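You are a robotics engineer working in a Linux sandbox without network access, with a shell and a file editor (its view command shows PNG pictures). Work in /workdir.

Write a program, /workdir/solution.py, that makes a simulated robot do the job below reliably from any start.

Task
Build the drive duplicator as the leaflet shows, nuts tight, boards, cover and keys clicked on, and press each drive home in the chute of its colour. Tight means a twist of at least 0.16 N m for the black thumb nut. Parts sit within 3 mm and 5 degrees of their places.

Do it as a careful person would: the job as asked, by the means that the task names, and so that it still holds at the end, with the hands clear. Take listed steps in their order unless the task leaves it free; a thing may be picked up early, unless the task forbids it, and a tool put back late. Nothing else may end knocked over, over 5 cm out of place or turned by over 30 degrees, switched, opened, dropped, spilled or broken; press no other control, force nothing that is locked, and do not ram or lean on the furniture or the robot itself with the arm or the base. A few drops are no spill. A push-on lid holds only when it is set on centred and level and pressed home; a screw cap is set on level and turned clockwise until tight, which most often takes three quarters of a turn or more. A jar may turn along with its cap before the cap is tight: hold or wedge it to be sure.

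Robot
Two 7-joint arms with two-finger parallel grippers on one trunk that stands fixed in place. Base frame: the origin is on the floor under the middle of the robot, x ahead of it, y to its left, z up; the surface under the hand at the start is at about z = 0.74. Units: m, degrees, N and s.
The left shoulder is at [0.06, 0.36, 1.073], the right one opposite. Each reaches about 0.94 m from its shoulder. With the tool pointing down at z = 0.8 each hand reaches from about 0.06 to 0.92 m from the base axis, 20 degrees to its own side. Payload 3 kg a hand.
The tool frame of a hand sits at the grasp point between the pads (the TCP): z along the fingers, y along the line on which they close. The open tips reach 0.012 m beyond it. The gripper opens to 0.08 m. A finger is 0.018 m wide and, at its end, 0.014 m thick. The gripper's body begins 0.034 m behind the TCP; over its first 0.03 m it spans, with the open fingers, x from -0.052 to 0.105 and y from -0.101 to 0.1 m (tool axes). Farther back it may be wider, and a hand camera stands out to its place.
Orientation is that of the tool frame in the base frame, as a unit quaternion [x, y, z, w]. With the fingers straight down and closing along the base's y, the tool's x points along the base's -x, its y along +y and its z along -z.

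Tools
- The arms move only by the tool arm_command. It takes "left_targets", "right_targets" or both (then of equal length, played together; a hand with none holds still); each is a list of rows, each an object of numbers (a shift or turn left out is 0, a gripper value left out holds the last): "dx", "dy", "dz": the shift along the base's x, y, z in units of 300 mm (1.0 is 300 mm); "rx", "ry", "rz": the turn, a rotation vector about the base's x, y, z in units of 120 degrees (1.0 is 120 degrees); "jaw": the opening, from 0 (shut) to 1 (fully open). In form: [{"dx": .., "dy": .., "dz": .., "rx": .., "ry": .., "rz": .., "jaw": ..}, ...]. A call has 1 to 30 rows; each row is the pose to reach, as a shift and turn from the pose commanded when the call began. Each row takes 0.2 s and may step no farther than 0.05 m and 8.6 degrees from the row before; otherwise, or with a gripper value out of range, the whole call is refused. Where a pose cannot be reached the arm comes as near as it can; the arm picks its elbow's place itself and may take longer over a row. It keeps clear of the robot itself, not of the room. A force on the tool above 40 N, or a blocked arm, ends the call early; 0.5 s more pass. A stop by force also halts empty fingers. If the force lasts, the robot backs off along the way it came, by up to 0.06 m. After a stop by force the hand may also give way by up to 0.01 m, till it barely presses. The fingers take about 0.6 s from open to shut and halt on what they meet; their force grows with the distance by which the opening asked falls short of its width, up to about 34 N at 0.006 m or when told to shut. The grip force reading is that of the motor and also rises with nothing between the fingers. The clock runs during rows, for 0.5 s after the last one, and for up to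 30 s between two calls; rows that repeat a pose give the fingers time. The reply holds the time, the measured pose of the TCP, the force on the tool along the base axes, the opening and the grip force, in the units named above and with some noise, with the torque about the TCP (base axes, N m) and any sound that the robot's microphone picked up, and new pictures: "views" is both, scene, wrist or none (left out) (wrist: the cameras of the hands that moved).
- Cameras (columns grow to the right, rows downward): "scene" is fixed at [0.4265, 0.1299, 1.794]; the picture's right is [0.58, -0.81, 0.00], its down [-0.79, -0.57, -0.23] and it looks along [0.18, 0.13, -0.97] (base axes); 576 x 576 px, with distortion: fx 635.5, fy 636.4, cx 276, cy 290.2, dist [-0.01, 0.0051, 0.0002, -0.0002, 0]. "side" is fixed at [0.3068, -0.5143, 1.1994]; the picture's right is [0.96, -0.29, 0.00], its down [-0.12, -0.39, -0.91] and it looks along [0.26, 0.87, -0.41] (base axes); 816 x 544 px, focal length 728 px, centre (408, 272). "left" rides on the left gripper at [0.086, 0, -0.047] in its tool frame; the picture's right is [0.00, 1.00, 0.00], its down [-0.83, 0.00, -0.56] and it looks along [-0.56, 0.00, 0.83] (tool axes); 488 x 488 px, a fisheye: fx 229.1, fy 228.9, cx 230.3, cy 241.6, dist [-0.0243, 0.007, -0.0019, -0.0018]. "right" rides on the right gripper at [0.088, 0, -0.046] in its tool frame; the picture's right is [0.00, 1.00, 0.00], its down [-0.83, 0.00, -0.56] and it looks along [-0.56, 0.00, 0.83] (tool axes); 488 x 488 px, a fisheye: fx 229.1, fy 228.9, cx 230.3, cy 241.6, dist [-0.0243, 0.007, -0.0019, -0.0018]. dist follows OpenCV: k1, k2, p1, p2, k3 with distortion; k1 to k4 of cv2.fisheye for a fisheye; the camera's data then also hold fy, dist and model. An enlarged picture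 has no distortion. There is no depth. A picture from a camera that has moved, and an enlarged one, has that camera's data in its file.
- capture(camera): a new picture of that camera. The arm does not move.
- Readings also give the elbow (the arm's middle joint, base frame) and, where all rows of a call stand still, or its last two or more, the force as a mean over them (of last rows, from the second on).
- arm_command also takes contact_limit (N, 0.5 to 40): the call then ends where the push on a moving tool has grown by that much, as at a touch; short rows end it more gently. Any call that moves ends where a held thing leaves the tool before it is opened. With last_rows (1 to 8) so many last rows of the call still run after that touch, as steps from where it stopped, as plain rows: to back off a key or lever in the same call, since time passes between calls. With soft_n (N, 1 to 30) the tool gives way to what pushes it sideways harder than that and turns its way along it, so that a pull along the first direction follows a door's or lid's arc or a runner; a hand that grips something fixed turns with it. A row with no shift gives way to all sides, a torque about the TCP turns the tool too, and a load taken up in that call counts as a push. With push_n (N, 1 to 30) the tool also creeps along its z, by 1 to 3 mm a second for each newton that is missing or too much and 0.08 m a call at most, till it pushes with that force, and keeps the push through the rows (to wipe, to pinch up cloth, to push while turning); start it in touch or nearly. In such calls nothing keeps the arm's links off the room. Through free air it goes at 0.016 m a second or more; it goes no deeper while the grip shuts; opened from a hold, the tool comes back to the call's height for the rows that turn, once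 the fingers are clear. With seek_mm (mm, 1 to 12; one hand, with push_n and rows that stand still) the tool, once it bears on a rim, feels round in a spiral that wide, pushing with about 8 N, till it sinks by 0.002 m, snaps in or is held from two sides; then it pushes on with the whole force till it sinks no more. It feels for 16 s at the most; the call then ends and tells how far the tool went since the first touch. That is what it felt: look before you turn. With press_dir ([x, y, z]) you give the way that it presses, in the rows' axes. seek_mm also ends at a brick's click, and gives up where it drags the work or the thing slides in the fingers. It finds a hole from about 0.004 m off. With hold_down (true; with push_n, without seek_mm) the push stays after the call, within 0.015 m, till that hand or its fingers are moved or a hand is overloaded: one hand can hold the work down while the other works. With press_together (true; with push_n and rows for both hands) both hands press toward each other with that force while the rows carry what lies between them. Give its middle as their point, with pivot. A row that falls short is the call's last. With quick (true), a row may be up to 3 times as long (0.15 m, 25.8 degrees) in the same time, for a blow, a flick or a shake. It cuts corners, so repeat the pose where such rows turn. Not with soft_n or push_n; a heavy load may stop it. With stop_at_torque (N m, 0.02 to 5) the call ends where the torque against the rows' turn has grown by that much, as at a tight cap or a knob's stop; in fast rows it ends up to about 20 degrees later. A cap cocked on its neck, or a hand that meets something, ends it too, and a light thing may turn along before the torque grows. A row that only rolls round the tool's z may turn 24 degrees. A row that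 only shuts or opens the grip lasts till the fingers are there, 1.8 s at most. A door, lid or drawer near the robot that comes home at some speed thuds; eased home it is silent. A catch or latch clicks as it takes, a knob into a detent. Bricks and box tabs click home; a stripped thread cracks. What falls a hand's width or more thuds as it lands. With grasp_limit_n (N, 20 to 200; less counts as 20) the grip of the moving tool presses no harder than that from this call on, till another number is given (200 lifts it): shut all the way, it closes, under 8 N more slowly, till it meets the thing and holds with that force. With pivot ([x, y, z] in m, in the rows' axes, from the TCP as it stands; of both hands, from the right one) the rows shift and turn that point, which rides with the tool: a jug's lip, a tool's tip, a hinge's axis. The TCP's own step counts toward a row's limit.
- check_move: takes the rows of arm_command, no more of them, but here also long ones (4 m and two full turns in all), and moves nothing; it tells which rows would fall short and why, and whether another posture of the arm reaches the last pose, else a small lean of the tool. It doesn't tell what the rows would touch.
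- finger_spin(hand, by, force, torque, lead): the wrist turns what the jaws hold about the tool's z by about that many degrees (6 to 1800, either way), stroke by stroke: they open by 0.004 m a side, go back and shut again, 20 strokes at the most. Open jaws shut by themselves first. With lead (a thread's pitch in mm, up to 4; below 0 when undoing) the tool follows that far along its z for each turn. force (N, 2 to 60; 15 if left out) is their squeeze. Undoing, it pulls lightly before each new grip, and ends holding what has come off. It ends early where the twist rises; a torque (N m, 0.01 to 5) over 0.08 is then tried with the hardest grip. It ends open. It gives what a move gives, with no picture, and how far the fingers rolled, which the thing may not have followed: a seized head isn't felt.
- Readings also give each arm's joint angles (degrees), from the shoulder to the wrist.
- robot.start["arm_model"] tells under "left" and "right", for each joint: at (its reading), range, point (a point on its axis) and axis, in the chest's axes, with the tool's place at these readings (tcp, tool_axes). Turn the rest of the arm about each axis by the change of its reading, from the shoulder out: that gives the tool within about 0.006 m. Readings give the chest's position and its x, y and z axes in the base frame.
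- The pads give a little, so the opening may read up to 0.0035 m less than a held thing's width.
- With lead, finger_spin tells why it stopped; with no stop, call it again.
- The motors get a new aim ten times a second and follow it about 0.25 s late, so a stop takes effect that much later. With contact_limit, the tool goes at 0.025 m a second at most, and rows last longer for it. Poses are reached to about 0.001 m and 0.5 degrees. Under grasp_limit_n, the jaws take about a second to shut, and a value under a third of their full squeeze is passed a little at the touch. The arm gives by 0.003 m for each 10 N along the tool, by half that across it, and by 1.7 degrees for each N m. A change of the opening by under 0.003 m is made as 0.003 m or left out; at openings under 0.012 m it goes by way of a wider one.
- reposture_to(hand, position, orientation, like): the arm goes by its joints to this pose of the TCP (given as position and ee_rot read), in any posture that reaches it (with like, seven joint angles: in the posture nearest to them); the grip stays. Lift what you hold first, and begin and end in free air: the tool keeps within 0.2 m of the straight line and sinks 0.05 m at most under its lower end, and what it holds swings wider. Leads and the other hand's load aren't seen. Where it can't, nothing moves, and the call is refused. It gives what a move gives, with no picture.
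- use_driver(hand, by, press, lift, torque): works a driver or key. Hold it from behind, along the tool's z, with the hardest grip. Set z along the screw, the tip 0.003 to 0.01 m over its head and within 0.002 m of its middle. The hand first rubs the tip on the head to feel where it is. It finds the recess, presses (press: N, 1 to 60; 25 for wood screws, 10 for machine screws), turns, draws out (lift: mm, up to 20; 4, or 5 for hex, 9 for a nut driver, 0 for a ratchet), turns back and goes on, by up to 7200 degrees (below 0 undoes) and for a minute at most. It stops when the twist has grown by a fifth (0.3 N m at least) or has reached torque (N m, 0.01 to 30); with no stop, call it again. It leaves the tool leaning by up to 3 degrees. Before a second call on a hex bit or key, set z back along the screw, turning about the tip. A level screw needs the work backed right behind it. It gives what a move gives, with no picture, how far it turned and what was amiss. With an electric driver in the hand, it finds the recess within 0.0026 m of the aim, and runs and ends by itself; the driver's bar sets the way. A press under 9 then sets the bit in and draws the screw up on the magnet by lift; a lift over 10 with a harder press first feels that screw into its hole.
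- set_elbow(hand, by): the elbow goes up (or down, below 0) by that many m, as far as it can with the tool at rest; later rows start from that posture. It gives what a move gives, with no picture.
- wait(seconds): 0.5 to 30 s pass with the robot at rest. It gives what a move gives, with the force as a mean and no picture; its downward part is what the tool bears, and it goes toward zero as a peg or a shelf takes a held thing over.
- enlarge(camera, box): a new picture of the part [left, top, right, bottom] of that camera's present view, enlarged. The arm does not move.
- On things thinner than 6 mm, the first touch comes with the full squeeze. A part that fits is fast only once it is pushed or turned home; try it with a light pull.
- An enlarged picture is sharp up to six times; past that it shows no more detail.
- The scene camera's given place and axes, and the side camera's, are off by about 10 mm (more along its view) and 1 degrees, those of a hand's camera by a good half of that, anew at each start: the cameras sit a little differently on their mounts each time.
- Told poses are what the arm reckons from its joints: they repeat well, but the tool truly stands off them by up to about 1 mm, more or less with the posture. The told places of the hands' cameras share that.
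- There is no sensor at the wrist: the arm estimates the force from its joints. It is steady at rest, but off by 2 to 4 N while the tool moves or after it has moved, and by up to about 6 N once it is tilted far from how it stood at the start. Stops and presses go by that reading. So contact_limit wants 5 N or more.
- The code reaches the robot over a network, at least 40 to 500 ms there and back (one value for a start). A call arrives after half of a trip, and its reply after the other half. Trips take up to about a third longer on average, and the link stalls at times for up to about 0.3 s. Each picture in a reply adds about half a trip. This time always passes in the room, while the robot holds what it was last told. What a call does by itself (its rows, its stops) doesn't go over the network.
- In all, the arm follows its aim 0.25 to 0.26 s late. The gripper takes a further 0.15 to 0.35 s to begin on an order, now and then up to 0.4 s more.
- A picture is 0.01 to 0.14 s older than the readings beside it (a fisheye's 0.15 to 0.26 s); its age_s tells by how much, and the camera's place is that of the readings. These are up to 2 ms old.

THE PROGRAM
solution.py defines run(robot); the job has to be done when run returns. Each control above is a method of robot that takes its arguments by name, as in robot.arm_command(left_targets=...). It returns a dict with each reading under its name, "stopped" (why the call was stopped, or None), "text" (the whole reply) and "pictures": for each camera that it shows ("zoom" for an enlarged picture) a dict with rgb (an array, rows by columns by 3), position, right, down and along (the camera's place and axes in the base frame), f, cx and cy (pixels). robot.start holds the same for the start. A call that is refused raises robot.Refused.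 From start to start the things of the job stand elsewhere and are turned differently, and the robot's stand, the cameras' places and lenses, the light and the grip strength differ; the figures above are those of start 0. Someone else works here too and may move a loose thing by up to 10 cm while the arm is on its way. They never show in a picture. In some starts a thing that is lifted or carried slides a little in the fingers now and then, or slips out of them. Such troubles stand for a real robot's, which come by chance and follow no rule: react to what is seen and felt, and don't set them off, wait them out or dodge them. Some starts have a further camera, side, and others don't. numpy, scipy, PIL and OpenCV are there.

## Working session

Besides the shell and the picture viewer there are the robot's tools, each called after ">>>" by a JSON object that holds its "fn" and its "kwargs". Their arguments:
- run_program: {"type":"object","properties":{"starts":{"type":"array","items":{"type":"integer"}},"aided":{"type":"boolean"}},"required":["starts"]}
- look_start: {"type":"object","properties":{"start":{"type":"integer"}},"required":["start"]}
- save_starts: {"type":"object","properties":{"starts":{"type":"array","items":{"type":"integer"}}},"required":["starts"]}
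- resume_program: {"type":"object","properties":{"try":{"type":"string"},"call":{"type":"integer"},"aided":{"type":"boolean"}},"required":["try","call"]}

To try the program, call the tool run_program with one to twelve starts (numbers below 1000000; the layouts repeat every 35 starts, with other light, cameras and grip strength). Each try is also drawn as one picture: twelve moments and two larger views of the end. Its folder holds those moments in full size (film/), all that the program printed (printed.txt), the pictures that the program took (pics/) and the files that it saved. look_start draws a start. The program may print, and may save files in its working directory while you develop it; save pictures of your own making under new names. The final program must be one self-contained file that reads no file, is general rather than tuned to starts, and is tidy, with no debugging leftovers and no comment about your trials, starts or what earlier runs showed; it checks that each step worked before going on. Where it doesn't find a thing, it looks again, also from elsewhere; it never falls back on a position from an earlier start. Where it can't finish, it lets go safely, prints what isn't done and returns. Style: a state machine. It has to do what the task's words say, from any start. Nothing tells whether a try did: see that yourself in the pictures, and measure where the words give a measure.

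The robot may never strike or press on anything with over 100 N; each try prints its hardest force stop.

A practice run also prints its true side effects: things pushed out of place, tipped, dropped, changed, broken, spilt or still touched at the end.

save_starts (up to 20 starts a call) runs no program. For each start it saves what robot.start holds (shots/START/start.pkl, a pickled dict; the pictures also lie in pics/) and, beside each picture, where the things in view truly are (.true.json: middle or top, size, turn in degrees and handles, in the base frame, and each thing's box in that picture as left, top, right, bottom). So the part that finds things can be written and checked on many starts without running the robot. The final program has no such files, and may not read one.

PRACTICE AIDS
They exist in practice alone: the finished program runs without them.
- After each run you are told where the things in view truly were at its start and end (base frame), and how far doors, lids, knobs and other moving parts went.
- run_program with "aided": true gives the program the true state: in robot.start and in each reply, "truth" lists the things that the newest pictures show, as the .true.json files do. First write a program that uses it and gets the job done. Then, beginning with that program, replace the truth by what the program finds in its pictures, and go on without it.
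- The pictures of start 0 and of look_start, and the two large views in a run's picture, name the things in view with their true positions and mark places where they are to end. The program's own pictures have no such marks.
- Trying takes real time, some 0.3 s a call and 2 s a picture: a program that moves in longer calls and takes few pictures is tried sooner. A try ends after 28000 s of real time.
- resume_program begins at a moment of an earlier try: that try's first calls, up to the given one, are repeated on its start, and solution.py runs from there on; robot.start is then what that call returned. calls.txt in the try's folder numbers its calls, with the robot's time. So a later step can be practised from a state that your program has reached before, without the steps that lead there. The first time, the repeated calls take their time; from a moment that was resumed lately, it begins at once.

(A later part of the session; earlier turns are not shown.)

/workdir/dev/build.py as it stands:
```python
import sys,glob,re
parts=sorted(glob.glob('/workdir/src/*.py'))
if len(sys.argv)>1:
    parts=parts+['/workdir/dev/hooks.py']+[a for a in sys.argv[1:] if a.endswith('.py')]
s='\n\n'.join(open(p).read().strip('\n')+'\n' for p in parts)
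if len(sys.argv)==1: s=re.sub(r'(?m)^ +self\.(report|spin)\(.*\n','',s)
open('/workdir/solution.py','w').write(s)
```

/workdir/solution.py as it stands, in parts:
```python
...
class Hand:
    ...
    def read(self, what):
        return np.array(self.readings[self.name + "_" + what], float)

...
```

```bash
cd /workdir; cat src/f_plan.py src/g_hand.py
```

```text
# ---------------------------------------------------------------- what stands where, and how the hand gets past it

HAND_BOXES = MM * np.array([[(-19, -102, -45), (19, 102, -34)], [(-24, -104, -110), (24, 104, -45)],
                            [(-53, -30, -110), (45, 30, -45)], [(45, -20, -95), (108, 20, -48)]])
HAND_CORNERS = np.array([(x, y, z) for box in HAND_BOXES for x in box[:, 0] for y in box[:, 1] for z in box[:, 2]])
FINGER_BONUS = 3 * MM
LEAST_ROOM, AMPLE_ROOM = 3.2 * MM, 14 * MM
RELEASE, SLACK = 3 * MM, 5 * MM


def box_room(points, low, high):
    d = np.maximum(low - points, points - high)
    return np.linalg.norm(np.maximum(d, 0), axis=-1) + np.minimum(d.max(-1), 0)


def hand_room(points, opening, slack):
    """How far the hand is from these points, given in the tool's frame. The fingers may come nearer than the rest."""
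    x, y, z = points.T
    across = np.abs(y) - opening / 2
    thickness = 13.5 * MM + 0.2 * (12 * MM - z)
    d = np.stack([np.abs(x) - 9 * MM, np.maximum(-across, across - thickness),
                  np.maximum(z - 12 * MM, -36 * MM - z)])
    room = np.linalg.norm(np.maximum(d, 0), axis=0) + np.minimum(d.max(0), 0) + FINGER_BONUS
    return min([room.min()] + [box_room(points, *box).min() + slack for box in HAND_BOXES])


class Thing:
    def __init__(self, kind, T):
        self.kind, self.T, self.seat, self.relays, self.perched = kind, T, None, 0, False


class Obstacles:
    """Points that the arm keeps away from, together with the table and the wall on the left.

    With slack, the hand's body and the links may use up the margins that their models have."""

    def __init__(self, points, table, wall, slack=0.0):
        self.points, self.table, self.wall, self.slack = points, table, wall, slack
        self.tall = points[points[:, 2] > table + 0.06]

    def near(self, T, reach):
        close = np.abs(self.points[:, :2] - T[:2, 3]).max(1) < reach
        return self.points[close & (self.points[:, 2] > T[2, 3] - reach + 0.1)]

    def hand(self, T, opening, load=None):
        """The room round the hand at the pose T, and round its load (a shape and its pose in the tool's frame)."""
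        corners = apply(T, HAND_CORNERS)
        room = min(corners[:, 2].min() - self.table, self.wall - corners[:, 1].max() - SLACK + self.slack)
        points = self.near(T, 0.17)
        if len(points):
            room = min(room, hand_room(apply(inv(T), points), opening, self.slack))
        if load:
            shape, at = load[0], T @ load[1]
            corners = apply(at, shape.corners)
            room = min(room, corners[:, 2].min() - self.table, self.wall - corners[:, 1].max())
            points = self.near(at, 0.15)
            if len(points):
                room = min(room, box_room(apply(inv(at), points), shape.low, shape.high).min())
        return room

    def links(self, centres):
        room = np.minimum(centres[:, 2] - self.table, self.wall - centres[:, 1])
        if len(self.tall):
            room = np.minimum(room, cdist(centres, self.tall).min(1) + 4 * self.slack)
        return (room - LINK_RADII).min() - 10 * MM


def pose_costs(arm, poses, rise):
    """What it costs in reach to go down by rise to each of these poses, and the postures at them."""
    q, low = arm.solve(poses)
    _, high = arm.solve([shifted(T, rise * UP) for T in poses], q)
    ends = np.minimum(low, high)
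    return q, np.where(ends > 3, 4 * np.exp(-ends / 8) + (q[:, 4] / 90) ** 2, np.inf)


def room_cost(arm, q, obstacles, opening, rise):
    """What it costs in room to go straight to the posture q from the point that lies the vector rise away."""
    centres, T = arm.spheres(q)
    room = obstacles.links(centres[0])
    for up in (0, 0.15, 0.4, 0.7, 1):
        room = min(room, obstacles.hand(shifted(T[0], up * rise), opening))
        if room < LEAST_ROOM:
            return np.inf
    return 3 * math.exp((LEAST_ROOM - room) / (2 * MM))


class Approach:
    """How one hand can come down, in each of these grips, on a part that has one of the poses in places.

    The room is worked out only as needed. Tool poses at which something went wrong before cost more."""

    def __init__(self, hand, grips, places, obstacles, rise, picking, mishaps):
        self.hand, self.grips, self.places = hand, grips, places
        self.obstacles, self.rise, self.picking, self.known = obstacles, rise, picking, {}
        poses = np.array([at @ (grip.first if picking else grip.T) for grip in grips for at in places])
        q, costs = pose_costs(hand.arm, poses, rise)
        if picking:
            costs[[apply(at, grip.tips)[:, 2].min() < min(TABLE, at[2, 3]) - 0.5 * MM
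                   for grip in grips for at in places]] = np.inf
        for T in mishaps:
            costs += 3 * (np.linalg.norm((poses - T)[:, :2] * (1, 1, 1, 25), axis=(1, 2)) < 0.5)
        self.postures, self.costs = q.reshape(len(grips), -1, 7), costs.reshape(len(grips), -1)

    def best(self, number):
        """The cost, the part's pose and the posture of the best way to come down in this grip."""
        if number not in self.known:
            grip, best = self.grips[number], (np.inf, None, None)
            opening = grip.opening if self.picking else grip.width + RELEASE
            for i in np.argsort(self.costs[number]):
                cost, q = self.costs[number, i], self.postures[number, i]
                if cost < best[0]:
                    axis = self.places[i][:3, :3] @ grip.axis if self.picking else UP
                    cost += room_cost(self.hand.arm, q, self.obstacles, opening, self.rise * axis)
                    best = min(best, (cost, self.places[i], q), key=lambda way: way[0])
            self.known[number] = best
        return self.known[number]


class Plan:
    """The cheapest grip in which a hand can both pick a thing up and put it down."""

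    def __init__(self, thing, pick, put, bar=np.inf):
        self.thing, self.hand, self.rise, self.cost = thing, pick.hand, put.rise, np.inf
        own = np.array([grip.cost for grip in pick.grips])
        bounds = own + pick.costs.min(1) + put.costs.min(1)
        for i in np.argsort(bounds):
            if bounds[i] < min(bar, self.cost) and pick.best(i)[0] < np.inf:
                cost = own[i] + pick.best(i)[0] + put.best(i)[0]
                if cost < self.cost:
                    self.cost, self.grip = cost, pick.grips[i]
                    (_, self.start, self.first), (_, self.goal, self.last) = pick.best(i), put.best(i)


def cheapest(thing, picks, puts, bar=np.inf):
    """The best of the hands' plans that costs less than bar, or None."""
    best = None
    for pick, put in zip(picks, puts):
        plan = Plan(thing, pick, put, bar)
        if plan.cost < bar:
            best, bar = plan, plan.cost
    return best


def way(arm, q0, q1):
    """Postures that take the tool from q0 to q1 along a straight line, turning about the upright."""
    share = np.linspace(0, 1, 13)[:, None]
    along = arm.chain(q0 + share * (q1 - q0))[2]
    yaw = np.unwrap([yaw_of(T[:3, :3] @ DOWN) for T in along], period=360)
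    A, B = (pose(along[i, :3, 3], rot_z(-yaw[i]) @ along[i, :3, :3]) for i in (0, -1))
    lean = math.degrees(math.acos(min(1.0, -max(A[2, 2], B[2, 2]))))
    n = math.ceil(max(np.linalg.norm(B[:3, 3] - A[:3, 3]) / 0.3, abs(yaw[-1] - yaw[0]) * lean / 3500,
                      np.abs(q1 - q0)[:6].max() / 70, 0.1))
    share = np.arange(1, n + 1) / n
    poses = [blend(A, B, s) for s in share]
    for T, s in zip(poses, share):
        T[:3, :3] = rot_z(yaw[0] + s * (yaw[-1] - yaw[0])) @ T[:3, :3]
    even = q0 + share[:, None] * (q1 - q0)
    q, ends = arm.solve(poses, even)
    good = (ends > 2) & (np.abs(q - even).max(1) < 50)
    good[-1] = False
    return np.where(good[:, None], q, even)


def way_room(arm, postures, obstacles, opening, load):
    steps = [np.linspace(a, b, 2 + int(np.abs(b - a).max() / 5)) for a, b in zip(postures, postures[1:])]
    return min(min(obstacles.links(centres), obstacles.hand(T, opening, load))
               for centres, T in zip(*arm.spheres(np.vstack(steps))))


def stepped(arm, q, height=0.0, left=np.inf):
    """The posture with the tool at least that high and at most that far left, drawn in as far as need be."""
    T = arm.chain(q)[2][0]
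    shift = np.array([0, min(0, left - T[1, 3]), max(0, height - T[2, 3])])
    if np.linalg.norm(shift) < 15 * MM:
        return q
    inward = unit((arm.shoulder - T[:3, 3]) * [1, 1, 0])
    there, ends = arm.solve([shifted(T, shift + d * inward) for d in np.arange(8) * 0.02], q)
    return there[np.argmax(ends > 3)] if np.any(ends > 3) else q


def detour(arm, q0, q1):
    """A posture halfway from q0 to q1 but farther out, which keeps the elbow from swinging behind the shoulder."""
    T = arm.chain((q0 + q1) / 2)[2][0]
    q, ends = arm.solve(shifted(T, 0.15 * unit((T[:3, 3] - arm.shoulder) * [1, 1, 0])), (q0 + q1) / 2)
    return q[0] if ends[0] > 3 else (q0 + q1) / 2


def route(arm, q0, q1, obstacles, opening, load):
    """The postures by which the tool gets from q0 to q1 as low and as straight as is safe, or None.

    If need be, it draws away from the wall before it turns, or goes round farther out."""
    tightest = min(way_room(arm, [q, q], obstacles, opening, load) for q in (q0, q1))
    best, most = None, min(0, tightest) - 3 * MM
    for direct, off_wall in ((True, 0), (True, 0.2), (False, 0), (False, 0.2)):
        for height in (0, 0.09, 0.13, 0.17, 0.21, 0.26, 0.31, 0.36):
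            ends = [stepped(arm, q, obstacles.table + height) for q in (q0, q1)]
            first, last = (stepped(arm, q, left=obstacles.wall - off_wall) for q in ends)
            if off_wall and first is ends[0] and last is ends[1]:
                break
            stops = [ends[0], first] + ([] if direct else [detour(arm, first, last)]) + [last, ends[1]]
            postures = [q for a, b in zip(stops, stops[1:]) if a is not b for q in way(arm, a, b)]
            postures = [ends[0]] * (ends[0] is not q0) + postures + [q1] * (ends[1] is not q1)
            room = way_room(arm, [q0] + postures, obstacles, opening, load)
            if room >= min(25 * MM, 0.8 * tightest):
                return postures
            if room > most:
                best, most = postures, room
    return best
# ---------------------------------------------------------------- one hand with its camera

def finger_shape():
    """One finger, standing on its side: x away from the other finger, y along the tool's z."""
    s = Shape()
    s.solids.append(Solid([(0, -45), (27, -45), (14, 12), (0, 12)], -10.5, 10.5))
    return s.done()


def palm_shape():
    s = Shape()
    s.solids.append(Solid(rectangle(-20, 20, -102, 102), -110, -34))
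    return s.done()


def pads_shape():
    """The edges of the black pads that the camera sees when the fingers are open."""
    s, front = Shape(0.7), (1, 0, 0)
    s.solids = PALM.solids
    for side in (-1, 1):
        s.edge((8.8, side * 49, -3.5), (8.8, side * 49, 8), front, front)
        s.edge((8.8, side * 41, 9.3), (8.8, side * 48, 9.3), front, front)
        s.edge((7.5, side * 48.8, -5), (-7, side * 48.8, -5), -UP, -UP)
        s.edge((-8.8, side * 41, -5.25), (-8.8, side * 47.5, -5.25), -UP, -UP)
    return s.done()


GIVE = 0.4 * MM
TOUCH = 7.0
FINGER, PALM = finger_shape(), palm_shape()
PADS = pads_shape()
FINGER_AXES = np.array([[0.0, 0, 1], [1, 0, 0], [0, 1, 0]])


class Trouble(Exception):
    """A step did not go as it should."""


class Hand:
    def __init__(self, robot, name, readings):
        self.robot, self.name, self.readings = robot, name, readings
        self.arm = Arm(name, robot.start)
        self.lens = View(robot.start["pictures"][name])
        self.mount = inv(self.pose) @ self.lens.told
        self.fix, self.grey, self.levels = np.eye(4), PLATE_TONES, [TABLE]
        self.aim, self.jaw = self.pose, OPEN
        self.thing, self.grip, self.hold, self.clicks = None, None, None, 0

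    def read(self, what):
        return np.array(self.readings[self.name + "_" + what], float)

    @property
    def pose(self):
        return pose(self.read("position"), Rotation.from_quat(self.read("ee_rot")).as_matrix())

    @property
    def posture(self):
        return self.read("joint angles")

    @property
    def width(self):
        return float(self.read("grip_width"))

    @property
    def load(self):
        return (self.thing.kind.shape, self.hold) if self.thing else None

    def call(self, control, **arguments):
        try:
            reply = getattr(self.robot, control)(**arguments)
        except self.robot.Refused as refusal:
            raise Trouble(f"{control} was refused: {refusal}")
        self.readings.update(reply)
        self.clicks += len(re.findall(r"heard:.*(snap|click)", reply["text"]))
        return reply

    def move(self, *goals, step=30 * MM, turn=7.0, rest=0, **options):
        """Goes straight through these poses; a number among them is an opening. Gives why it stopped short, or None."""
        path = [(self.aim, self.jaw)]
        for goal in goals:
            start, jaw = path[-1]
            if np.ndim(goal):
                length = np.linalg.norm(goal[:3, 3] - start[:3, 3])
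                n = math.ceil(max(length / step, angle_between(start, goal) / turn, 0.1))
                path += [(blend(start, goal, (i + 1) / n), jaw) for i in range(n)]
            else:
                path.append((start, float(np.clip(goal, 0, OPEN))))
        path = path[1:] + path[-1:] * rest
        for first in range(0, len(path), 30):
            rows = []
            for T, self.jaw in path[first:first + 30]:
                numbers = np.r_[(T[:3, 3] - self.aim[:3, 3]) / 0.3, np.degrees(rotvec(T @ inv(self.aim))) / 120,
                                self.jaw / OPEN]
                rows.append(dict(zip(("dx", "dy", "dz", "rx", "ry", "rz", "jaw"), numbers.tolist())))
            stopped = self.call("arm_command", **{self.name + "_targets": rows}, **options)["stopped"]
            self.aim = self.pose if stopped or "push_n" in options else T
            if stopped:
                return stopped
        return None

    def lift(self, by, **options):
        return self.move(shifted(self.aim, by * UP), **options)

    def descend(self, T, axis=UP):
        """Goes level to above the pose T, and gently down to it along axis. Gives why it stopped short, or None."""
        above = shifted(T, max(0.0, self.aim[2, 3] - T[2, 3]) * axis / axis[2])
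        return self.move(above) or self.move(T, step=4 * MM, contact_limit=TOUCH)

    def push(self, force):
        """Presses down harder and harder, until a click or this force, and eases off again.

        The arm gives outward under the load, so its aim is led inward as it goes down."""
        start, idle, depth = self.aim, self.read("ft_force")[2], 0.0
        down = 0.28 * unit((self.arm.shoulder - start[:3, 3]) * [1, 1, 0]) - UP
        while not self.clicks and depth < 35 * MM:
            missing = force - (self.read("ft_force")[2] - np.clip(idle, -3, 3))
            depth += np.clip(missing, 1, 12) * GIVE
            if self.move(shifted(start, depth * down), step=2 * MM, rest=2) or missing < 1:
                break
        self.move(pose(self.pose[:3, 3], start[:3, :3]), step=4 * MM, rest=1)

    def feel(self):
        """Bears lightly on the part and feels round for the way in. The closing touch takes the push off."""
        self.move(rest=2, push_n=10, press_dir=[0, 0, -1], seek_mm=4)
        self.lift(-8 * MM, step=2 * MM, contact_limit=5)

    def twist(self, end, stroke, loose, torque):
        """Grips, turns clockwise by stroke to the pose end, and opens. Gives whether this torque ended the turn."""
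        self.move(end @ place(yaw=-stroke), 0, turn=17)
        stopped = self.move(end, turn=12, stop_at_torque=torque)
        self.move(loose, rest=1)
        return "torque" in (stopped or "")

    def swing(self, q, splits=2):
        """Goes by the joints to the posture q, if need be in stages. Gives why it stopped short, or None."""
        T = self.arm.chain(q)[2][0]
        try:
            stopped = self.call("reposture_to", hand=self.name, position=T[:3, 3].tolist(), like=list(map(float, q)),
                                orientation=Rotation.from_matrix(T[:3, :3]).as_quat().tolist())["stopped"]
        except Trouble:
            if not splits:
                raise
            return self.swing((self.posture + q) / 2, splits - 1) or self.swing(q, splits - 1)
        self.aim = self.pose
        return stopped

    def settle(self):
        self.call("wait", seconds=0.5)

    def view(self, picture):
        view = View(picture)
        view.T, view.tool, view.grey = view.told @ self.fix, view.told @ inv(self.mount), self.grey
        view.screens = [(PALM, view.tool, MM)] + [
            (FINGER, view.tool @ place(yaw=yaw) @ pose((0, self.width / 2, 0), FINGER_AXES), 0.7 * MM) for yaw in HALF]
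        self.aim = view.tool
        return view

    def capture(self):
        return self.view(self.call("capture", camera=self.name)["pictures"][self.name])

    def enlarge(self, middle, half):
        half = int(np.clip(half, 41, 170))
        x, y = np.clip(middle, half, self.lens.size - half).astype(int).tolist()
        return self.view(self.call("enlarge", camera=self.name, box=[x - half, y - half, x + half, y + half])
                         ["pictures"]["zoom"])

    def look(self, points, margin=6 * MM, widest=200):
        """Enlarged pictures that together show these points, none over widest pixels of the camera's own."""
        self.lens.T = self.pose @ self.mount @ self.fix
        uv = self.lens.project(points)
        edge = margin * self.lens.f[0] / np.linalg.norm(points - self.lens.T[:3, 3], axis=1).min()
        span = np.ptp(uv, axis=0) + 1
        tile = ((uv - uv.min(0)) / span * np.ceil(span / widest)).astype(int) @ [1, 100]
        return [self.enlarge((part.min(0) + part.max(0)) / 2, np.ptp(part, axis=0).max() / 2 + edge)
                for part in (uv[tile == number] for number in np.unique(tile)) if len(part) > len(uv) / 30]
```

```bash
cd /workdir; for i in $(seq 55); do pgrep -f "dev/full.py p" >/dev/null || break; sleep 10; done; cat /tmp/p0 /tmp/p1 | cut -c1-220
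```

```text
9 base [0.66 0.12] -86 wall 0.55  ~switch_board:11 cover:8
12 base [0.66 0.01] 0 wall 0.54  cover:9 teal_drive:21/9
14 base [0.66 0.17] -81 wall 0.64  clamp_bar:7 ~clamp_bar:11 cover:8 ~teal_drive:19
16 base [0.63 0.17] -99 wall 0.59  ~thumb_nut:9 cover:8
17 base [0.65 0.17] -90 wall 0.59  ~teal_drive:3 ~thumb_nut:10 ~cover:15 cover:8
23 base [0.67 0.13] -87 wall 0.55  ~clamp_bar:11 ~cover:27/20 cover:8
27 base [0.63 0.17] -94 wall 0.59  ~orange_drive:1 ~teal_drive:0 ~thumb_nut:14 cover:8 ~red_key:26/8
30 base [0.67 0.09] -93 wall 0.55  clamp_bar:8 ~clamp_bar:11 ~thumb_nut:8 cover:8 teal_drive:15/4
34 base [0.63 0.16] -96 wall 0.59  ~switch_board:12 ~cover:27 cover:8
35 base [0.64 0.28] -87 wall 0.70  ~connector_board:28/39 ~orange_drive:0 ~teal_drive:0 ~thumb_nut:8 ~switch_board:16 cover:8
40 base [0.64 0.15] -90 wall 0.60  ~orange_drive:0 ~clamp_bar:10 ~thumb_nut:8 cover:8
13 base [0.63 0.15] -87 wall 0.60  connector_board:6 ~clamp_bar:32/50 cover:8
31 base [0.54 0.09] 3 wall 0.54  clamp_bar:8 cover:8 teal_drive:20/9
20 base [0.65 0.17] -90 wall 0.60  ~thumb_nut:8 ~orange_drive:1 ~teal_drive:2 ~thumb_nut:12 ~display:19/12 cover:8
28 base [0.6  0.16] -95 wall 0.60  ~thumb_nut:8 ~cover:27 cover:8
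10 base [0.67 0.14] -90 wall 0.59  teal_chute:6 cover:8 ~teal_drive:43/24
11 base [0.67 0.11] -95 wall 0.54  ~cover:15 cover:8 ~white_key:24/8 teal_drive:8
```

```bash
cd /workdir; python3 dev/build.py dev/e0.py; python3 -c "import ast;ast.parse(open('solution.py').read())"
```

```text
(no output)
```

>>> {"fn": "run_program", "kwargs": {"starts": [44,47,49,51,52,58,62], "aided": true}}

```text
start 44: the program ran to its end; ended at 1496 s after 1215 calls; force stops 0; side effects: none; picture: runs/035_start44/film.png
truly, at the start (base frame, m): duplicator base middle [0.656, 0.122, 0.759], turned -86.0 degrees; orange drive chute middle [0.798, 0.053, 0.766], turned -99.0 degrees; teal drive chute middle [0.874, 0.092, 0.766], turned -87.0 degrees; clamp bar middle [0.878, 0.284, 0.747], turned -150.0 degrees; clamp bar middle [0.463, 0.195, 0.747], turned 123.0 degrees; connector board middle [0.524, -0.016, 0.747], turned -96.0 degrees; target drive middle [0.768, -0.153, 0.817], turned -93.0 degrees; connector board middle [0.628, -0.122, 0.747], turned -81.0 degrees; source drive middle [0.82, -0.156, 0.817], turned -93.0 degrees; black thumb nut middle [0.595, -0.028, 0.746], turned 19.0 degrees; black thumb nut middle [0.701, -0.071, 0.746], turned -98.0 degrees; switch board middle [0.598, 0.454, 0.751], turned 82.0 degrees; display module middle [0.607, 0.355, 0.748], turned -6.0 degrees; switch cover middle [0.779, 0.237, 0.748], turned -88.0 degrees; white key cap middle [0.733, 0.342, 0.746], turned 93.0 degrees; red key cap middle [0.539, 0.201, 0.746], turned -61.0 degrees
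truly, at the end (base frame, m): duplicator base middle [0.658, 0.123, 0.759], turned -86.0 degrees; orange drive chute middle [0.663, 0.123, 0.776], turned 94.0 degrees; teal drive chute middle [0.707, 0.126, 0.776], turned -86.0 degrees; clamp bar middle [0.679, 0.212, 0.758], turned 95.0 degrees; clamp bar middle [0.691, 0.037, 0.758], turned 94.0 degrees; connector board middle [0.663, 0.123, 0.757], turned -86.0 degrees; target drive middle [0.663, 0.123, 0.832], turned -86.0 degrees; connector board middle [0.707, 0.126, 0.757], turned -86.0 degrees; source drive middle [0.707, 0.126, 0.832], turned -86.0 degrees; black thumb nut middle [0.679, 0.212, 0.772], turned 38.0 degrees; black thumb nut middle [0.691, 0.037, 0.772], turned 126.0 degrees; switch board middle [0.611, 0.119, 0.761], turned -86.0 degrees; display module middle [0.609, 0.153, 0.767], turned -86.0 degrees; switch cover middle [0.611, 0.119, 0.758], turned -86.0 degrees; white key cap middle [0.611, 0.117, 0.773], turned 111.0 degrees; red key cap middle [0.613, 0.093, 0.773], turned -103.0 degrees

start 47: the program ran to its end; ended at 1746 s after 1380 calls; force stops 0; side effects: none; picture: runs/035_start47/film.png
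truly, at the start (base frame, m): duplicator base middle [0.656, 0.01, 0.759], turned 0.0 degrees; orange drive chute middle [0.802, 0.104, 0.766], turned -92.0 degrees; teal drive chute middle [0.874, 0.12, 0.766], turned -96.0 degrees; clamp bar middle [0.823, 0.437, 0.747], turned 134.0 degrees; clamp bar middle [0.503, 0.188, 0.747], turned -24.0 degrees; connector board middle [0.401, -0.037, 0.747], turned -63.0 degrees; target drive middle [0.818, -0.116, 0.817], turned -88.0 degrees; connector board middle [0.712, -0.134, 0.747], turned 153.0 degrees; source drive middle [0.87, -0.114, 0.817], turned -88.0 degrees; black thumb nut middle [0.558, -0.123, 0.746], turned -58.0 degrees; black thumb nut middle [0.783, -0.256, 0.746], turned -18.0 degrees; switch board middle [0.518, 0.311, 0.751], turned 83.0 degrees; display module middle [0.737, 0.178, 0.748], turned 173.0 degrees; switch cover middle [0.752, 0.293, 0.748], turned 28.0 degrees; white key cap middle [0.636, 0.162, 0.746], turned 172.0 degrees; red key cap middle [0.857, 0.313, 0.746], turned -28.0 degrees
truly, at the end (base frame, m): duplicator base middle [0.651, 0.014, 0.759], turned 0.0 degrees; orange drive chute middle [0.651, 0.019, 0.776], turned -180.0 degrees; teal drive chute middle [0.651, 0.063, 0.776], turned 0.0 degrees; clamp bar middle [0.739, 0.041, 0.758], turned 4.0 degrees; clamp bar middle [0.564, 0.04, 0.758], turned 0.0 degrees; connector board middle [0.651, 0.019, 0.757], turned 0.0 degrees; target drive middle [0.651, 0.019, 0.832], turned 0.0 degrees; connector board middle [0.651, 0.063, 0.757], turned 0.0 degrees; source drive middle [0.651, 0.063, 0.832], turned 0.0 degrees; black thumb nut middle [0.563, 0.04, 0.772], turned 79.0 degrees; black thumb nut middle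 [0.739, 0.042, 0.772], turned -13.0 degrees; switch board middle [0.652, -0.033, 0.761], turned 0.0 degrees; display module middle [0.618, -0.033, 0.767], turned -179.0 degrees; switch cover middle [0.652, -0.033, 0.758], turned 0.0 degrees; white key cap middle [0.654, -0.033, 0.773], turned 100.0 degrees; red key cap middle [0.678, -0.033, 0.773], turned 0.0 degrees

start 49: the program ran to its end; ended at 1365 s after 1075 calls; force stops 0; side effects: none; picture: runs/035_start49/film.png
truly, at the start (base frame, m): duplicator base middle [0.66, 0.167, 0.759], turned -81.0 degrees; orange drive chute middle [0.813, 0.217, 0.766], turned -89.0 degrees; teal drive chute middle [0.871, 0.202, 0.766], turned -90.0 degrees; clamp bar middle [0.85, 0.374, 0.747], turned 72.0 degrees; clamp bar middle [0.661, 0.566, 0.747], turned 152.0 degrees; connector board middle [0.503, -0.035, 0.747], turned -22.0 degrees; target drive middle [0.798, -0.035, 0.817], turned -82.0 degrees; connector board middle [0.609, -0.013, 0.747], turned 128.0 degrees; source drive middle [0.85, -0.027, 0.817], turned -82.0 degrees; black thumb nut middle [0.517, 0.136, 0.746], turned 155.0 degrees; black thumb nut middle [0.682, -0.059, 0.746], turned -167.0 degrees; switch board middle [0.461, 0.262, 0.751], turned -162.0 degrees; display module middle [0.526, 0.375, 0.748], turned 62.0 degrees; switch cover middle [0.642, 0.371, 0.748], turned -128.0 degrees; white key cap middle [0.723, 0.423, 0.746], turned 32.0 degrees; red key cap middle [0.515, 0.465, 0.746], turned -106.0 degrees
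truly, at the end (base frame, m): duplicator base middle [0.663, 0.168, 0.759], turned -81.0 degrees; orange drive chute middle [0.668, 0.169, 0.776], turned -81.0 degrees; teal drive chute middle [0.712, 0.175, 0.776], turned -81.0 degrees; clamp bar middle [0.704, 0.085, 0.758], turned -81.0 degrees; clamp bar middle [0.676, 0.258, 0.758], turned -82.0 degrees; connector board middle [0.668, 0.169, 0.757], turned -81.0 degrees; target drive middle [0.668, 0.169, 0.832], turned -81.0 degrees; connector board middle [0.712, 0.176, 0.757], turned -81.0 degrees; source drive middle [0.712, 0.176, 0.832], turned -81.0 degrees; black thumb nut middle [0.676, 0.259, 0.772], turned -159.0 degrees; black thumb nut middle [0.704, 0.085, 0.772], turned -136.0 degrees; switch board middle [0.617, 0.16, 0.761], turned -81.0 degrees; display module middle [0.612, 0.194, 0.767], turned 99.0 degrees; switch cover middle [0.617, 0.16, 0.758], turned -81.0 degrees; white key cap middle [0.617, 0.159, 0.773], turned -64.0 degrees; red key cap middle [0.621, 0.135, 0.773], turned -82.0 degrees

start 51: the program ran to its end; ended at 1476 s after 1057 calls; force stops 0; side effects: none; picture: runs/035_start51/film.png
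truly, at the start (base frame, m): duplicator base middle [0.63, 0.17, 0.759], turned -99.0 degrees; orange drive chute middle [0.755, 0.152, 0.766], turned -90.0 degrees; teal drive chute middle [0.817, 0.174, 0.766], turned -94.0 degrees; clamp bar middle [0.729, 0.354, 0.747], turned 4.0 degrees; clamp bar middle [0.773, 0.47, 0.747], turned -160.0 degrees; connector board middle [0.47, -0.005, 0.747], turned -84.0 degrees; target drive middle [0.739, -0.06, 0.817], turned -87.0 degrees; connector board middle [0.411, 0.143, 0.747], turned -19.0 degrees; source drive middle [0.791, -0.057, 0.817], turned -87.0 degrees; black thumb nut middle [0.703, -0.178, 0.746], turned 120.0 degrees; black thumb nut middle [0.521, -0.068, 0.746], turned -144.0 degrees; switch board middle [0.438, 0.231, 0.751], turned 168.0 degrees; display module middle [0.477, 0.33, 0.748], turned -109.0 degrees; switch cover middle [0.616, 0.419, 0.748], turned -91.0 degrees; white key cap middle [0.693, 0.383, 0.746], turned -179.0 degrees; red key cap middle [0.652, 0.324, 0.746], turned 76.0 degrees
truly, at the end (base frame, m): duplicator base middle [0.631, 0.169, 0.759], turned -99.0 degrees; orange drive chute middle [0.635, 0.168, 0.776], turned -99.0 degrees; teal drive chute middle [0.679, 0.161, 0.776], turned 81.0 degrees; clamp bar middle [0.671, 0.251, 0.758], turned -99.0 degrees; clamp bar middle [0.643, 0.079, 0.758], turned 80.0 degrees; connector board middle [0.636, 0.168, 0.757], turned -99.0 degrees; target drive middle [0.636, 0.168, 0.832], turned -99.0 degrees; connector board middle [0.679, 0.161, 0.757], turned -99.0 degrees; source drive middle [0.679, 0.161, 0.832], turned -100.0 degrees; black thumb nut middle [0.643, 0.078, 0.772], turned -38.0 degrees; black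 thumb nut middle [0.671, 0.252, 0.772], turned 129.0 degrees; switch board middle [0.584, 0.177, 0.761], turned -99.0 degrees; display module middle [0.59, 0.21, 0.767], turned 81.0 degrees; switch cover middle [0.584, 0.177, 0.758], turned -99.0 degrees; white key cap middle [0.584, 0.175, 0.773], turned 97.0 degrees; red key cap middle [0.58, 0.151, 0.773], turned 65.0 degrees

start 52: the program ran to its end; ended at 1879 s after 1474 calls; force stops 0; side effects: none; picture: runs/035_start52/film.png
truly, at the start (base frame, m): duplicator base middle [0.648, 0.172, 0.759], turned -90.0 degrees; orange drive chute middle [0.787, 0.132, 0.766], turned -85.0 degrees; teal drive chute middle [0.875, 0.246, 0.766], turned 87.0 degrees; clamp bar middle [0.588, 0.342, 0.747], turned -56.0 degrees; clamp bar middle [0.918, 0.463, 0.747], turned 3.0 degrees; connector board middle [0.557, -0.036, 0.747], turned -98.0 degrees; target drive middle [0.78, -0.077, 0.817], turned -67.0 degrees; connector board middle [0.428, -0.047, 0.747], turned -123.0 degrees; source drive middle [0.828, -0.057, 0.817], turned -67.0 degrees; black thumb nut middle [0.509, 0.101, 0.746], turned -75.0 degrees; black thumb nut middle [0.917, -0.149, 0.746], turned -128.0 degrees; switch board middle [0.782, 0.35, 0.751], turned -52.0 degrees; display module middle [0.447, 0.23, 0.748], turned 43.0 degrees; switch cover middle [0.669, 0.367, 0.748], turned -81.0 degrees; white key cap middle [0.798, 0.497, 0.746], turned 80.0 degrees; red key cap middle [0.848, 0.513, 0.746], turned 12.0 degrees
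truly, at the end (base frame, m): duplicator base middle [0.649, 0.173, 0.759], turned -90.0 degrees; orange drive chute middle [0.654, 0.173, 0.776], turned -91.0 degrees; teal drive chute middle [0.698, 0.173, 0.776], turned 90.0 degrees; clamp bar middle [0.677, 0.26, 0.758], turned -92.0 degrees; clamp bar middle [0.675, 0.085, 0.758], turned 88.0 degrees; connector board middle [0.654, 0.173, 0.757], turned -90.0 degrees; target drive middle [0.654, 0.173, 0.832], turned -90.0 degrees; connector board middle [0.698, 0.173, 0.757], turned -90.0 degrees; source drive middle [0.698, 0.173, 0.832], turned -91.0 degrees; black thumb nut middle [0.677, 0.261, 0.772], turned -154.0 degrees; black thumb nut middle [0.675, 0.085, 0.772], turned -79.0 degrees; switch board middle [0.602, 0.173, 0.761], turned -90.0 degrees; display module middle [0.602, 0.207, 0.767], turned 90.0 degrees; switch cover middle [0.602, 0.173, 0.758], turned -90.0 degrees; white key cap middle [0.602, 0.171, 0.773], turned -86.0 degrees; red key cap middle [0.602, 0.147, 0.773], turned -121.0 degrees

start 58: the program ran to its end; ended at 1739 s after 1149 calls; force stops 0; side effects: none; picture: runs/035_start58/film.png
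truly, at the start (base frame, m): duplicator base middle [0.67, 0.129, 0.759], turned -87.0 degrees; orange drive chute middle [0.799, 0.151, 0.766], turned -95.0 degrees; teal drive chute middle [0.868, 0.187, 0.766], turned 85.0 degrees; clamp bar middle [0.87, 0.322, 0.747], turned 99.0 degrees; clamp bar middle [0.536, 0.178, 0.747], turned -88.0 degrees; connector board middle [0.538, 0.072, 0.747], turned -110.0 degrees; target drive middle [0.78, -0.169, 0.817], turned -94.0 degrees; connector board middle [0.544, -0.112, 0.747], turned -74.0 degrees; source drive middle [0.832, -0.172, 0.817], turned -94.0 degrees; black thumb nut middle [0.71, 0.274, 0.746], turned 66.0 degrees; black thumb nut middle [0.68, -0.02, 0.746], turned -5.0 degrees; switch board middle [0.507, 0.384, 0.751], turned -43.0 degrees; display module middle [0.75, 0.328, 0.748], turned -12.0 degrees; switch cover middle [0.866, 0.429, 0.748], turned -92.0 degrees; white key cap middle [0.493, 0.301, 0.746], turned 133.0 degrees; red key cap middle [0.683, 0.374, 0.746], turned 169.0 degrees
truly, at the end (base frame, m): duplicator base middle [0.669, 0.129, 0.759], turned -87.0 degrees; orange drive chute middle [0.674, 0.129, 0.776], turned -87.0 degrees; teal drive chute middle [0.718, 0.132, 0.776], turned 94.0 degrees; clamp bar middle [0.869, 0.436, 0.764], turned -104.0 degrees; clamp bar middle [0.691, 0.218, 0.758], turned -86.0 degrees; connector board middle [0.718, 0.132, 0.757], turned -86.0 degrees; target drive middle [0.78, -0.169, 0.817], turned -94.0 degrees; connector board middle [0.674, 0.13, 0.757], turned -87.0 degrees; source drive middle [0.832, -0.172, 0.817], turned -94.0 degrees; black thumb nut middle [0.71, 0.274, 0.746], turned 66.0 degrees; black thumb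 nut middle [0.68, -0.02, 0.746], turned -5.0 degrees; switch board middle [0.495, 0.119, 0.751], turned 45.0 degrees; display module middle [0.75, 0.328, 0.748], turned -12.0 degrees; switch cover middle [0.863, 0.431, 0.748], turned -94.0 degrees; white key cap middle [0.493, 0.301, 0.746], turned 133.0 degrees; red key cap middle [0.683, 0.374, 0.746], turned 169.0 degrees
Stopped: the clamp bar is not where it was
Not done: right clamp bar, left thumb nut, right thumb nut, switch board, display, cover, white key, red key, yellow key, teal drive, orange drive

start 62: the program ran to its end; ended at 1479 s after 1121 calls; force stops 0; side effects: none; picture: runs/035_start62/film.png
truly, at the start (base frame, m): duplicator base middle [0.629, 0.169, 0.759], turned -94.0 degrees; orange drive chute middle [0.758, 0.116, 0.766], turned -85.0 degrees; teal drive chute middle [0.836, 0.19, 0.766], turned -88.0 degrees; clamp bar middle [0.689, 0.34, 0.747], turned -122.0 degrees; clamp bar middle [0.776, 0.444, 0.747], turned -22.0 degrees; connector board middle [0.476, 0.008, 0.747], turned -162.0 degrees; target drive middle [0.728, -0.073, 0.817], turned -114.0 degrees; connector board middle [0.592, -0.034, 0.747], turned 101.0 degrees; source drive middle [0.775, -0.095, 0.817], turned -114.0 degrees; black thumb nut middle [0.892, -0.076, 0.746], turned 152.0 degrees; black thumb nut middle [0.498, 0.117, 0.746], turned 3.0 degrees; switch board middle [0.433, 0.386, 0.751], turned 77.0 degrees; display module middle [0.489, 0.264, 0.748], turned -29.0 degrees; switch cover middle [0.605, 0.409, 0.748], turned -95.0 degrees; white key cap middle [0.58, 0.305, 0.746], turned -36.0 degrees; red key cap middle [0.566, 0.55, 0.746], turned 141.0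 degrees
truly, at the end (base frame, m): duplicator base middle [0.629, 0.169, 0.759], turned -94.0 degrees; orange drive chute middle [0.634, 0.169, 0.776], turned -95.0 degrees; teal drive chute middle [0.678, 0.165, 0.776], turned -95.0 degrees; clamp bar middle [0.663, 0.254, 0.758], turned -95.0 degrees; clamp bar middle [0.649, 0.08, 0.758], turned -95.0 degrees; connector board middle [0.634, 0.169, 0.757], turned -94.0 degrees; target drive middle [0.634, 0.169, 0.832], turned -94.0 degrees; connector board middle [0.678, 0.165, 0.757], turned -95.0 degrees; source drive middle [0.678, 0.165, 0.832], turned -95.0 degrees; black thumb nut middle [0.663, 0.255, 0.772], turned -27.0 degrees; black thumb nut middle [0.649, 0.079, 0.772], turned 57.0 degrees; switch board middle [0.582, 0.173, 0.761], turned -95.0 degrees; display module middle [0.585, 0.207, 0.767], turned -95.0 degrees; switch cover middle [0.582, 0.173, 0.758], turned -94.0 degrees; white key cap middle [0.582, 0.171, 0.773], turned -57.0 degrees; red key cap middle [0.58, 0.147, 0.773], turned 73.0 degrees
Not right: the red key does not sit in its place
```

```bash
cd /workdir; for s in 44 47 49 51 52 58 62; do echo "=== $s"; grep -h '^!!' runs/035_start$s/log.txt | cut -c1-200; done
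```

```text
=== 44
!! face orange drive lead 0.74 pics 0 err [0]
!! face teal drive lead 0.60 pics 0 err [0]
!! wall 0.546 clutter 6226
!! TROUBLE in pick : the fingers did not get hold of the connector board
!! examine connector board [491. -74.] 128 -> True connector board z0.2 t1 y-95  true [(0, -95.0, 7)] 20s
!! after recover: [('connector board', [491, -74, 747], -95.0, 0), ('connector board', [628, -122, 747], -81.0, 0)] missing []
!! TROUBLE in pick : the yellow key did not come up
!! examine yellow key [866. 412.] 327 -> True yellow key z0.8 t0 y-1  true [] 15s
!! after recover: [] missing []
=== 47
!! face teal drive lead 0.51 pics 0 err [0]
!! face orange drive lead 0.79 pics 0 err [0]
!! wall 0.548 clutter 5494
!! TROUBLE in carry : the left arm stopped on its way: stopped (left hand): the held thing left the tool; the commanded pose is now the measured one
!! examine switch board [567. 104.] 231 -> True switch board z6.3 t21 y11 P true [(21, 11.0, 16)] 20s
!! after recover: [('switch board', [566, 104, 756], 11.0, 21)] missing []
!! TROUBLE in pick : the teal drive did not come up
!! face teal drive lead 0.83 pics 0 err [0]
!! after recover: [('source drive', [885, -118, 817], -91.0, 0)] missing []
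!! TROUBLE in insert : the teal drive did not go into its place
!! after recover: [('source drive', [633, 62, 888], 0.0, 7), ('source drive', [641, 124, 941], 99.0, 20), ('source drive', [617, 70, 996], -160.0, 0), ('source drive', [536, 112, 996], -140.0, 0)] mis
=== 49
!! face teal drive lead 0.66 pics 0 err [0]
!! face orange drive lead 1.04 pics 0 err [0]
!! wall 0.644 clutter 7491
=== 51
!! face orange drive lead 0.87 pics 0 err [0]
!! face teal drive lead 0.32 pics 0 err [0]
!! wall 0.594 clutter 7743
!! TROUBLE in sight : the orange chute is not where it was
!! examine orange chute [738. 116.] 154 -> True orange chute z1.5 t0 y90  true [(0, -90.0, 26)] 24s
!! after recover: [('orange drive chute', [738, 118, 766], -90.0, 0)] missing []
=== 52
!! face orange drive lead 1.20 pics 0 err [0]
!! face teal drive lead 0.72 pics 0 err [0]
!! wall 0.596 clutter 6411
!! TROUBLE in choose : no way was found to fit the right thumb nut
!! examine thumb nut/L0 [286. 131.] 205 -> False thumb nut/L0 z-0.0 t0 y100  true [] 20s
!! examine thumb nut/L0 [653. 265.] 208 -> False thumb nut z-0.1 t0 y87  true [(0, -154.0, 32)] 17s
!! examine thumb nut/L0 [286. 108.] 211 -> False thumb nut/L0 z0.0 t0 y96  true [] 15s
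!! examine thumb nut/L0 [657.  87.] 214 -> False thumb nut/L0 z-0.0 t0 y88  true [] 18s
!! examine thumb nut [ 919. -148.] 277 -> True thumb nut z-0.0 t0 y-0  true [(0, -128.0, 6)] 0s
!! after recover: [] missing []
!! TROUBLE in choose : no way was found to fit the right thumb nut
!! examine thumb nut/L0 [287.  72.] 297 -> False thumb nut/L0 z-0.1 t0 y91  true [] 18s
!! examine thumb nut/L0 [698. 126.] 300 -> False thumb nut/L0 z-0.0 t0 y-90  true [] 16s
!! examine thumb nut/L0 [804. -78.] 303 -> True thumb nut/L0 z0.1 t0 y-122  true [] 0s
!! after recover: [] missing []
!! TROUBLE in choose : no way was found to fit the right thumb nut
!! examine thumb nut [ 918. -149.] 383 -> True thumb nut z0.1 t0 y-0  true [(0, -128.0, 6)] 0s
!! after recover: [] missing []
!! TROUBLE in pick : the fingers met something on their way down to the cover
!! examine cover [457. 122.] 442 -> True cover z1.2 t0 y-135  true [(0, -135.0, 8)] 21s
!! after recover: [('switch cover', [456, 122, 748], -135.0, 0)] missing []
=== 58
!! face orange drive lead 0.75 pics 0 err [0]
!! face teal drive lead 0.49 pics 0 err [0]
!! wall 0.544 clutter 6825
!! TROUBLE in carry : the left arm stopped on its way: stopped (left hand): the held thing left the tool; the commanded pose is now the measured one
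!! examine clamp bar/L0 [954. 314.] 189 -> True clamp bar/L0 z-0.0 t0 y-86  true [] 0s
!! after recover: [('clamp bar', [869, 436, 764], -104.0, 180), ('clamp bar', [691, 218, 758], -86.0, 0)] missing []
!! TROUBLE in choose : no way was found to fit the right clamp bar
!! examine clamp bar/L0 [633.  29.] 209 -> False clamp bar/L0 z0.1 t0 y93  true [] 19s
!! examine clamp bar/L0 [ 616. -229.] 212 -> False clamp bar/L0 z0.4 t0 y89  true [] 20s
!! examine clamp bar/L0 [ 615. -278.] 215 -> False clamp bar/L0 z0.2 t0 y-8  true [] 20s
!! examine clamp bar/L1 [694. 225.] 218 -> False clamp bar z0.1 t0 y-86  true [(0, -86.0, 18)] 21s
!! examine clamp bar/L0 [ 674. -379.] 281 -> True clamp bar/L0 z3.2 t0 y-177 P true [] 25s
!! after recover: [('clamp bar', [869, 436, 764], -104.0, 180)] missing []
!! TROUBLE in choose : no way was found to fit the right clamp bar
!! examine clamp bar/L0 [927. 287.] 364 -> True clamp bar/L0 z0.1 t1 y-180  true [] 0s
!! after recover: [('clamp bar', [869, 436, 764], -104.0, 180)] missing []
!! TROUBLE in choose : no way was found to fit the right clamp bar
!! examine clamp bar/L0 [ 588. -260.] 384 -> False clamp bar/L0 z0.0 t0 y180  true [] 26s
!! examine clamp bar/L0 [605.  56.] 387 -> False clamp bar/L0 z0.0 t0 y3  true [] 21s
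!! examine clamp bar/L1 [264.  71.] 390 -> True clamp bar/L0 z5.4 t1 y-180 P true [] 21s
!! after recover: [('clamp bar', [869, 436, 764], -104.0, 180)] missing []
!! TROUBLE in sight : the clamp bar is not where it was
!! examine clamp bar/L0 [280.  67.] 394 -> False clamp bar/L0 z5.4 t1 y-180 P true [] 17s
!! examine clamp bar/L0 [589. 193.] 417 -> False clamp bar/L0 z0.0 t0 y2  true [] 25s
!! examine clamp bar/L1 [486. 400.] 420 -> True clamp bar z18.7 t1 y47 P true [] 20s
!! after recover: [('clamp bar', [869, 436, 764], -104.0, 180), ('clamp bar', [691, 218, 758], -86.0, 0)] missing []
!! TROUBLE in pick : the fingers did not get hold of the clamp bar
!! examine clamp bar [498. 410.] 424 -> True clamp bar/L0 z7.7 t0 y-133 P true [] 22s
!! after recover: [('clamp bar', [869, 436, 764], -104.0, 180), ('clamp bar', [691, 218, 758], -86.0, 0)] missing []
!! TROUBLE in pick : the fingers met something on their way down to the clamp bar
!! examine clamp bar/L0 [486. 388.] 448 -> True clamp bar/L0 z20.5 t1 y-133 P true [] 21s
!! after recover: [('clamp bar', [869, 436, 764], -104.0, 180), ('clamp bar', [691, 218, 758], -86.0, 0)] missing []
!! TROUBLE in sight : the clamp bar is not where it was
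!! examine clamp bar/L0 [497. 375.] 472 -> True clamp bar z7.2 t0 y47 P true [] 23s
!! after recover: [('clamp bar', [869, 436, 764], -104.0, 180), ('clamp bar', [691, 218, 758], -86.0, 0)] missing []
!! TROUBLE in pick : the fingers did not get hold of the clamp bar
!! examine clamp bar [489. 410.] 496 -> True clamp bar/L0 z-0.3 t1 y47  true [] 22s
!! examine clamp bar [723. 406.] 519 -> False clamp bar/L0 z0.1 t0 y-0  true [] 23s
!! examine clamp bar [493. 405.] 522 -> True clamp bar z19.5 t1 y47 P true [] 24s
!! after recover: [('clamp bar', [869, 436, 764], -104.0, 180), ('clamp bar', [691, 218, 758], -86.0, 0)] missing []
!! TROUBLE in sight : the clamp bar is not where it was
!! examine clamp bar [513. 401.] 526 -> False clamp bar/L1 z19.5 t1 y47 P true [] 19s
!! examine clamp bar/L0 [720. 407.] 549 -> False clamp bar/L0 z0.3 t0 y-179  true [] 26s
!! examine clamp bar [494. 405.] 552 -> True clamp bar/L0 z0.2 t1 y48  true [] 23s
!! after recover: [('clamp bar', [869, 436, 764], -104.0, 180), ('clamp bar', [691, 218, 758], -86.0, 0)] missing []
!! TROUBLE in sight : the clamp bar is not where it was
!! examine clamp bar/L0 [406. 539.] 578 -> True clamp bar/L0 z-0.3 t0 y-90  true [] 0s
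!! after recover: [('clamp bar', [869, 436, 764], -104.0, 180), ('clamp bar', [691, 218, 758], -86.0, 0)] missing []
=== 62
!! face teal drive lead 0.60 pics 0 err [0]
!! face orange drive lead 0.90 pics 0 err [0]
!! wall 0.594 clutter 6157
```

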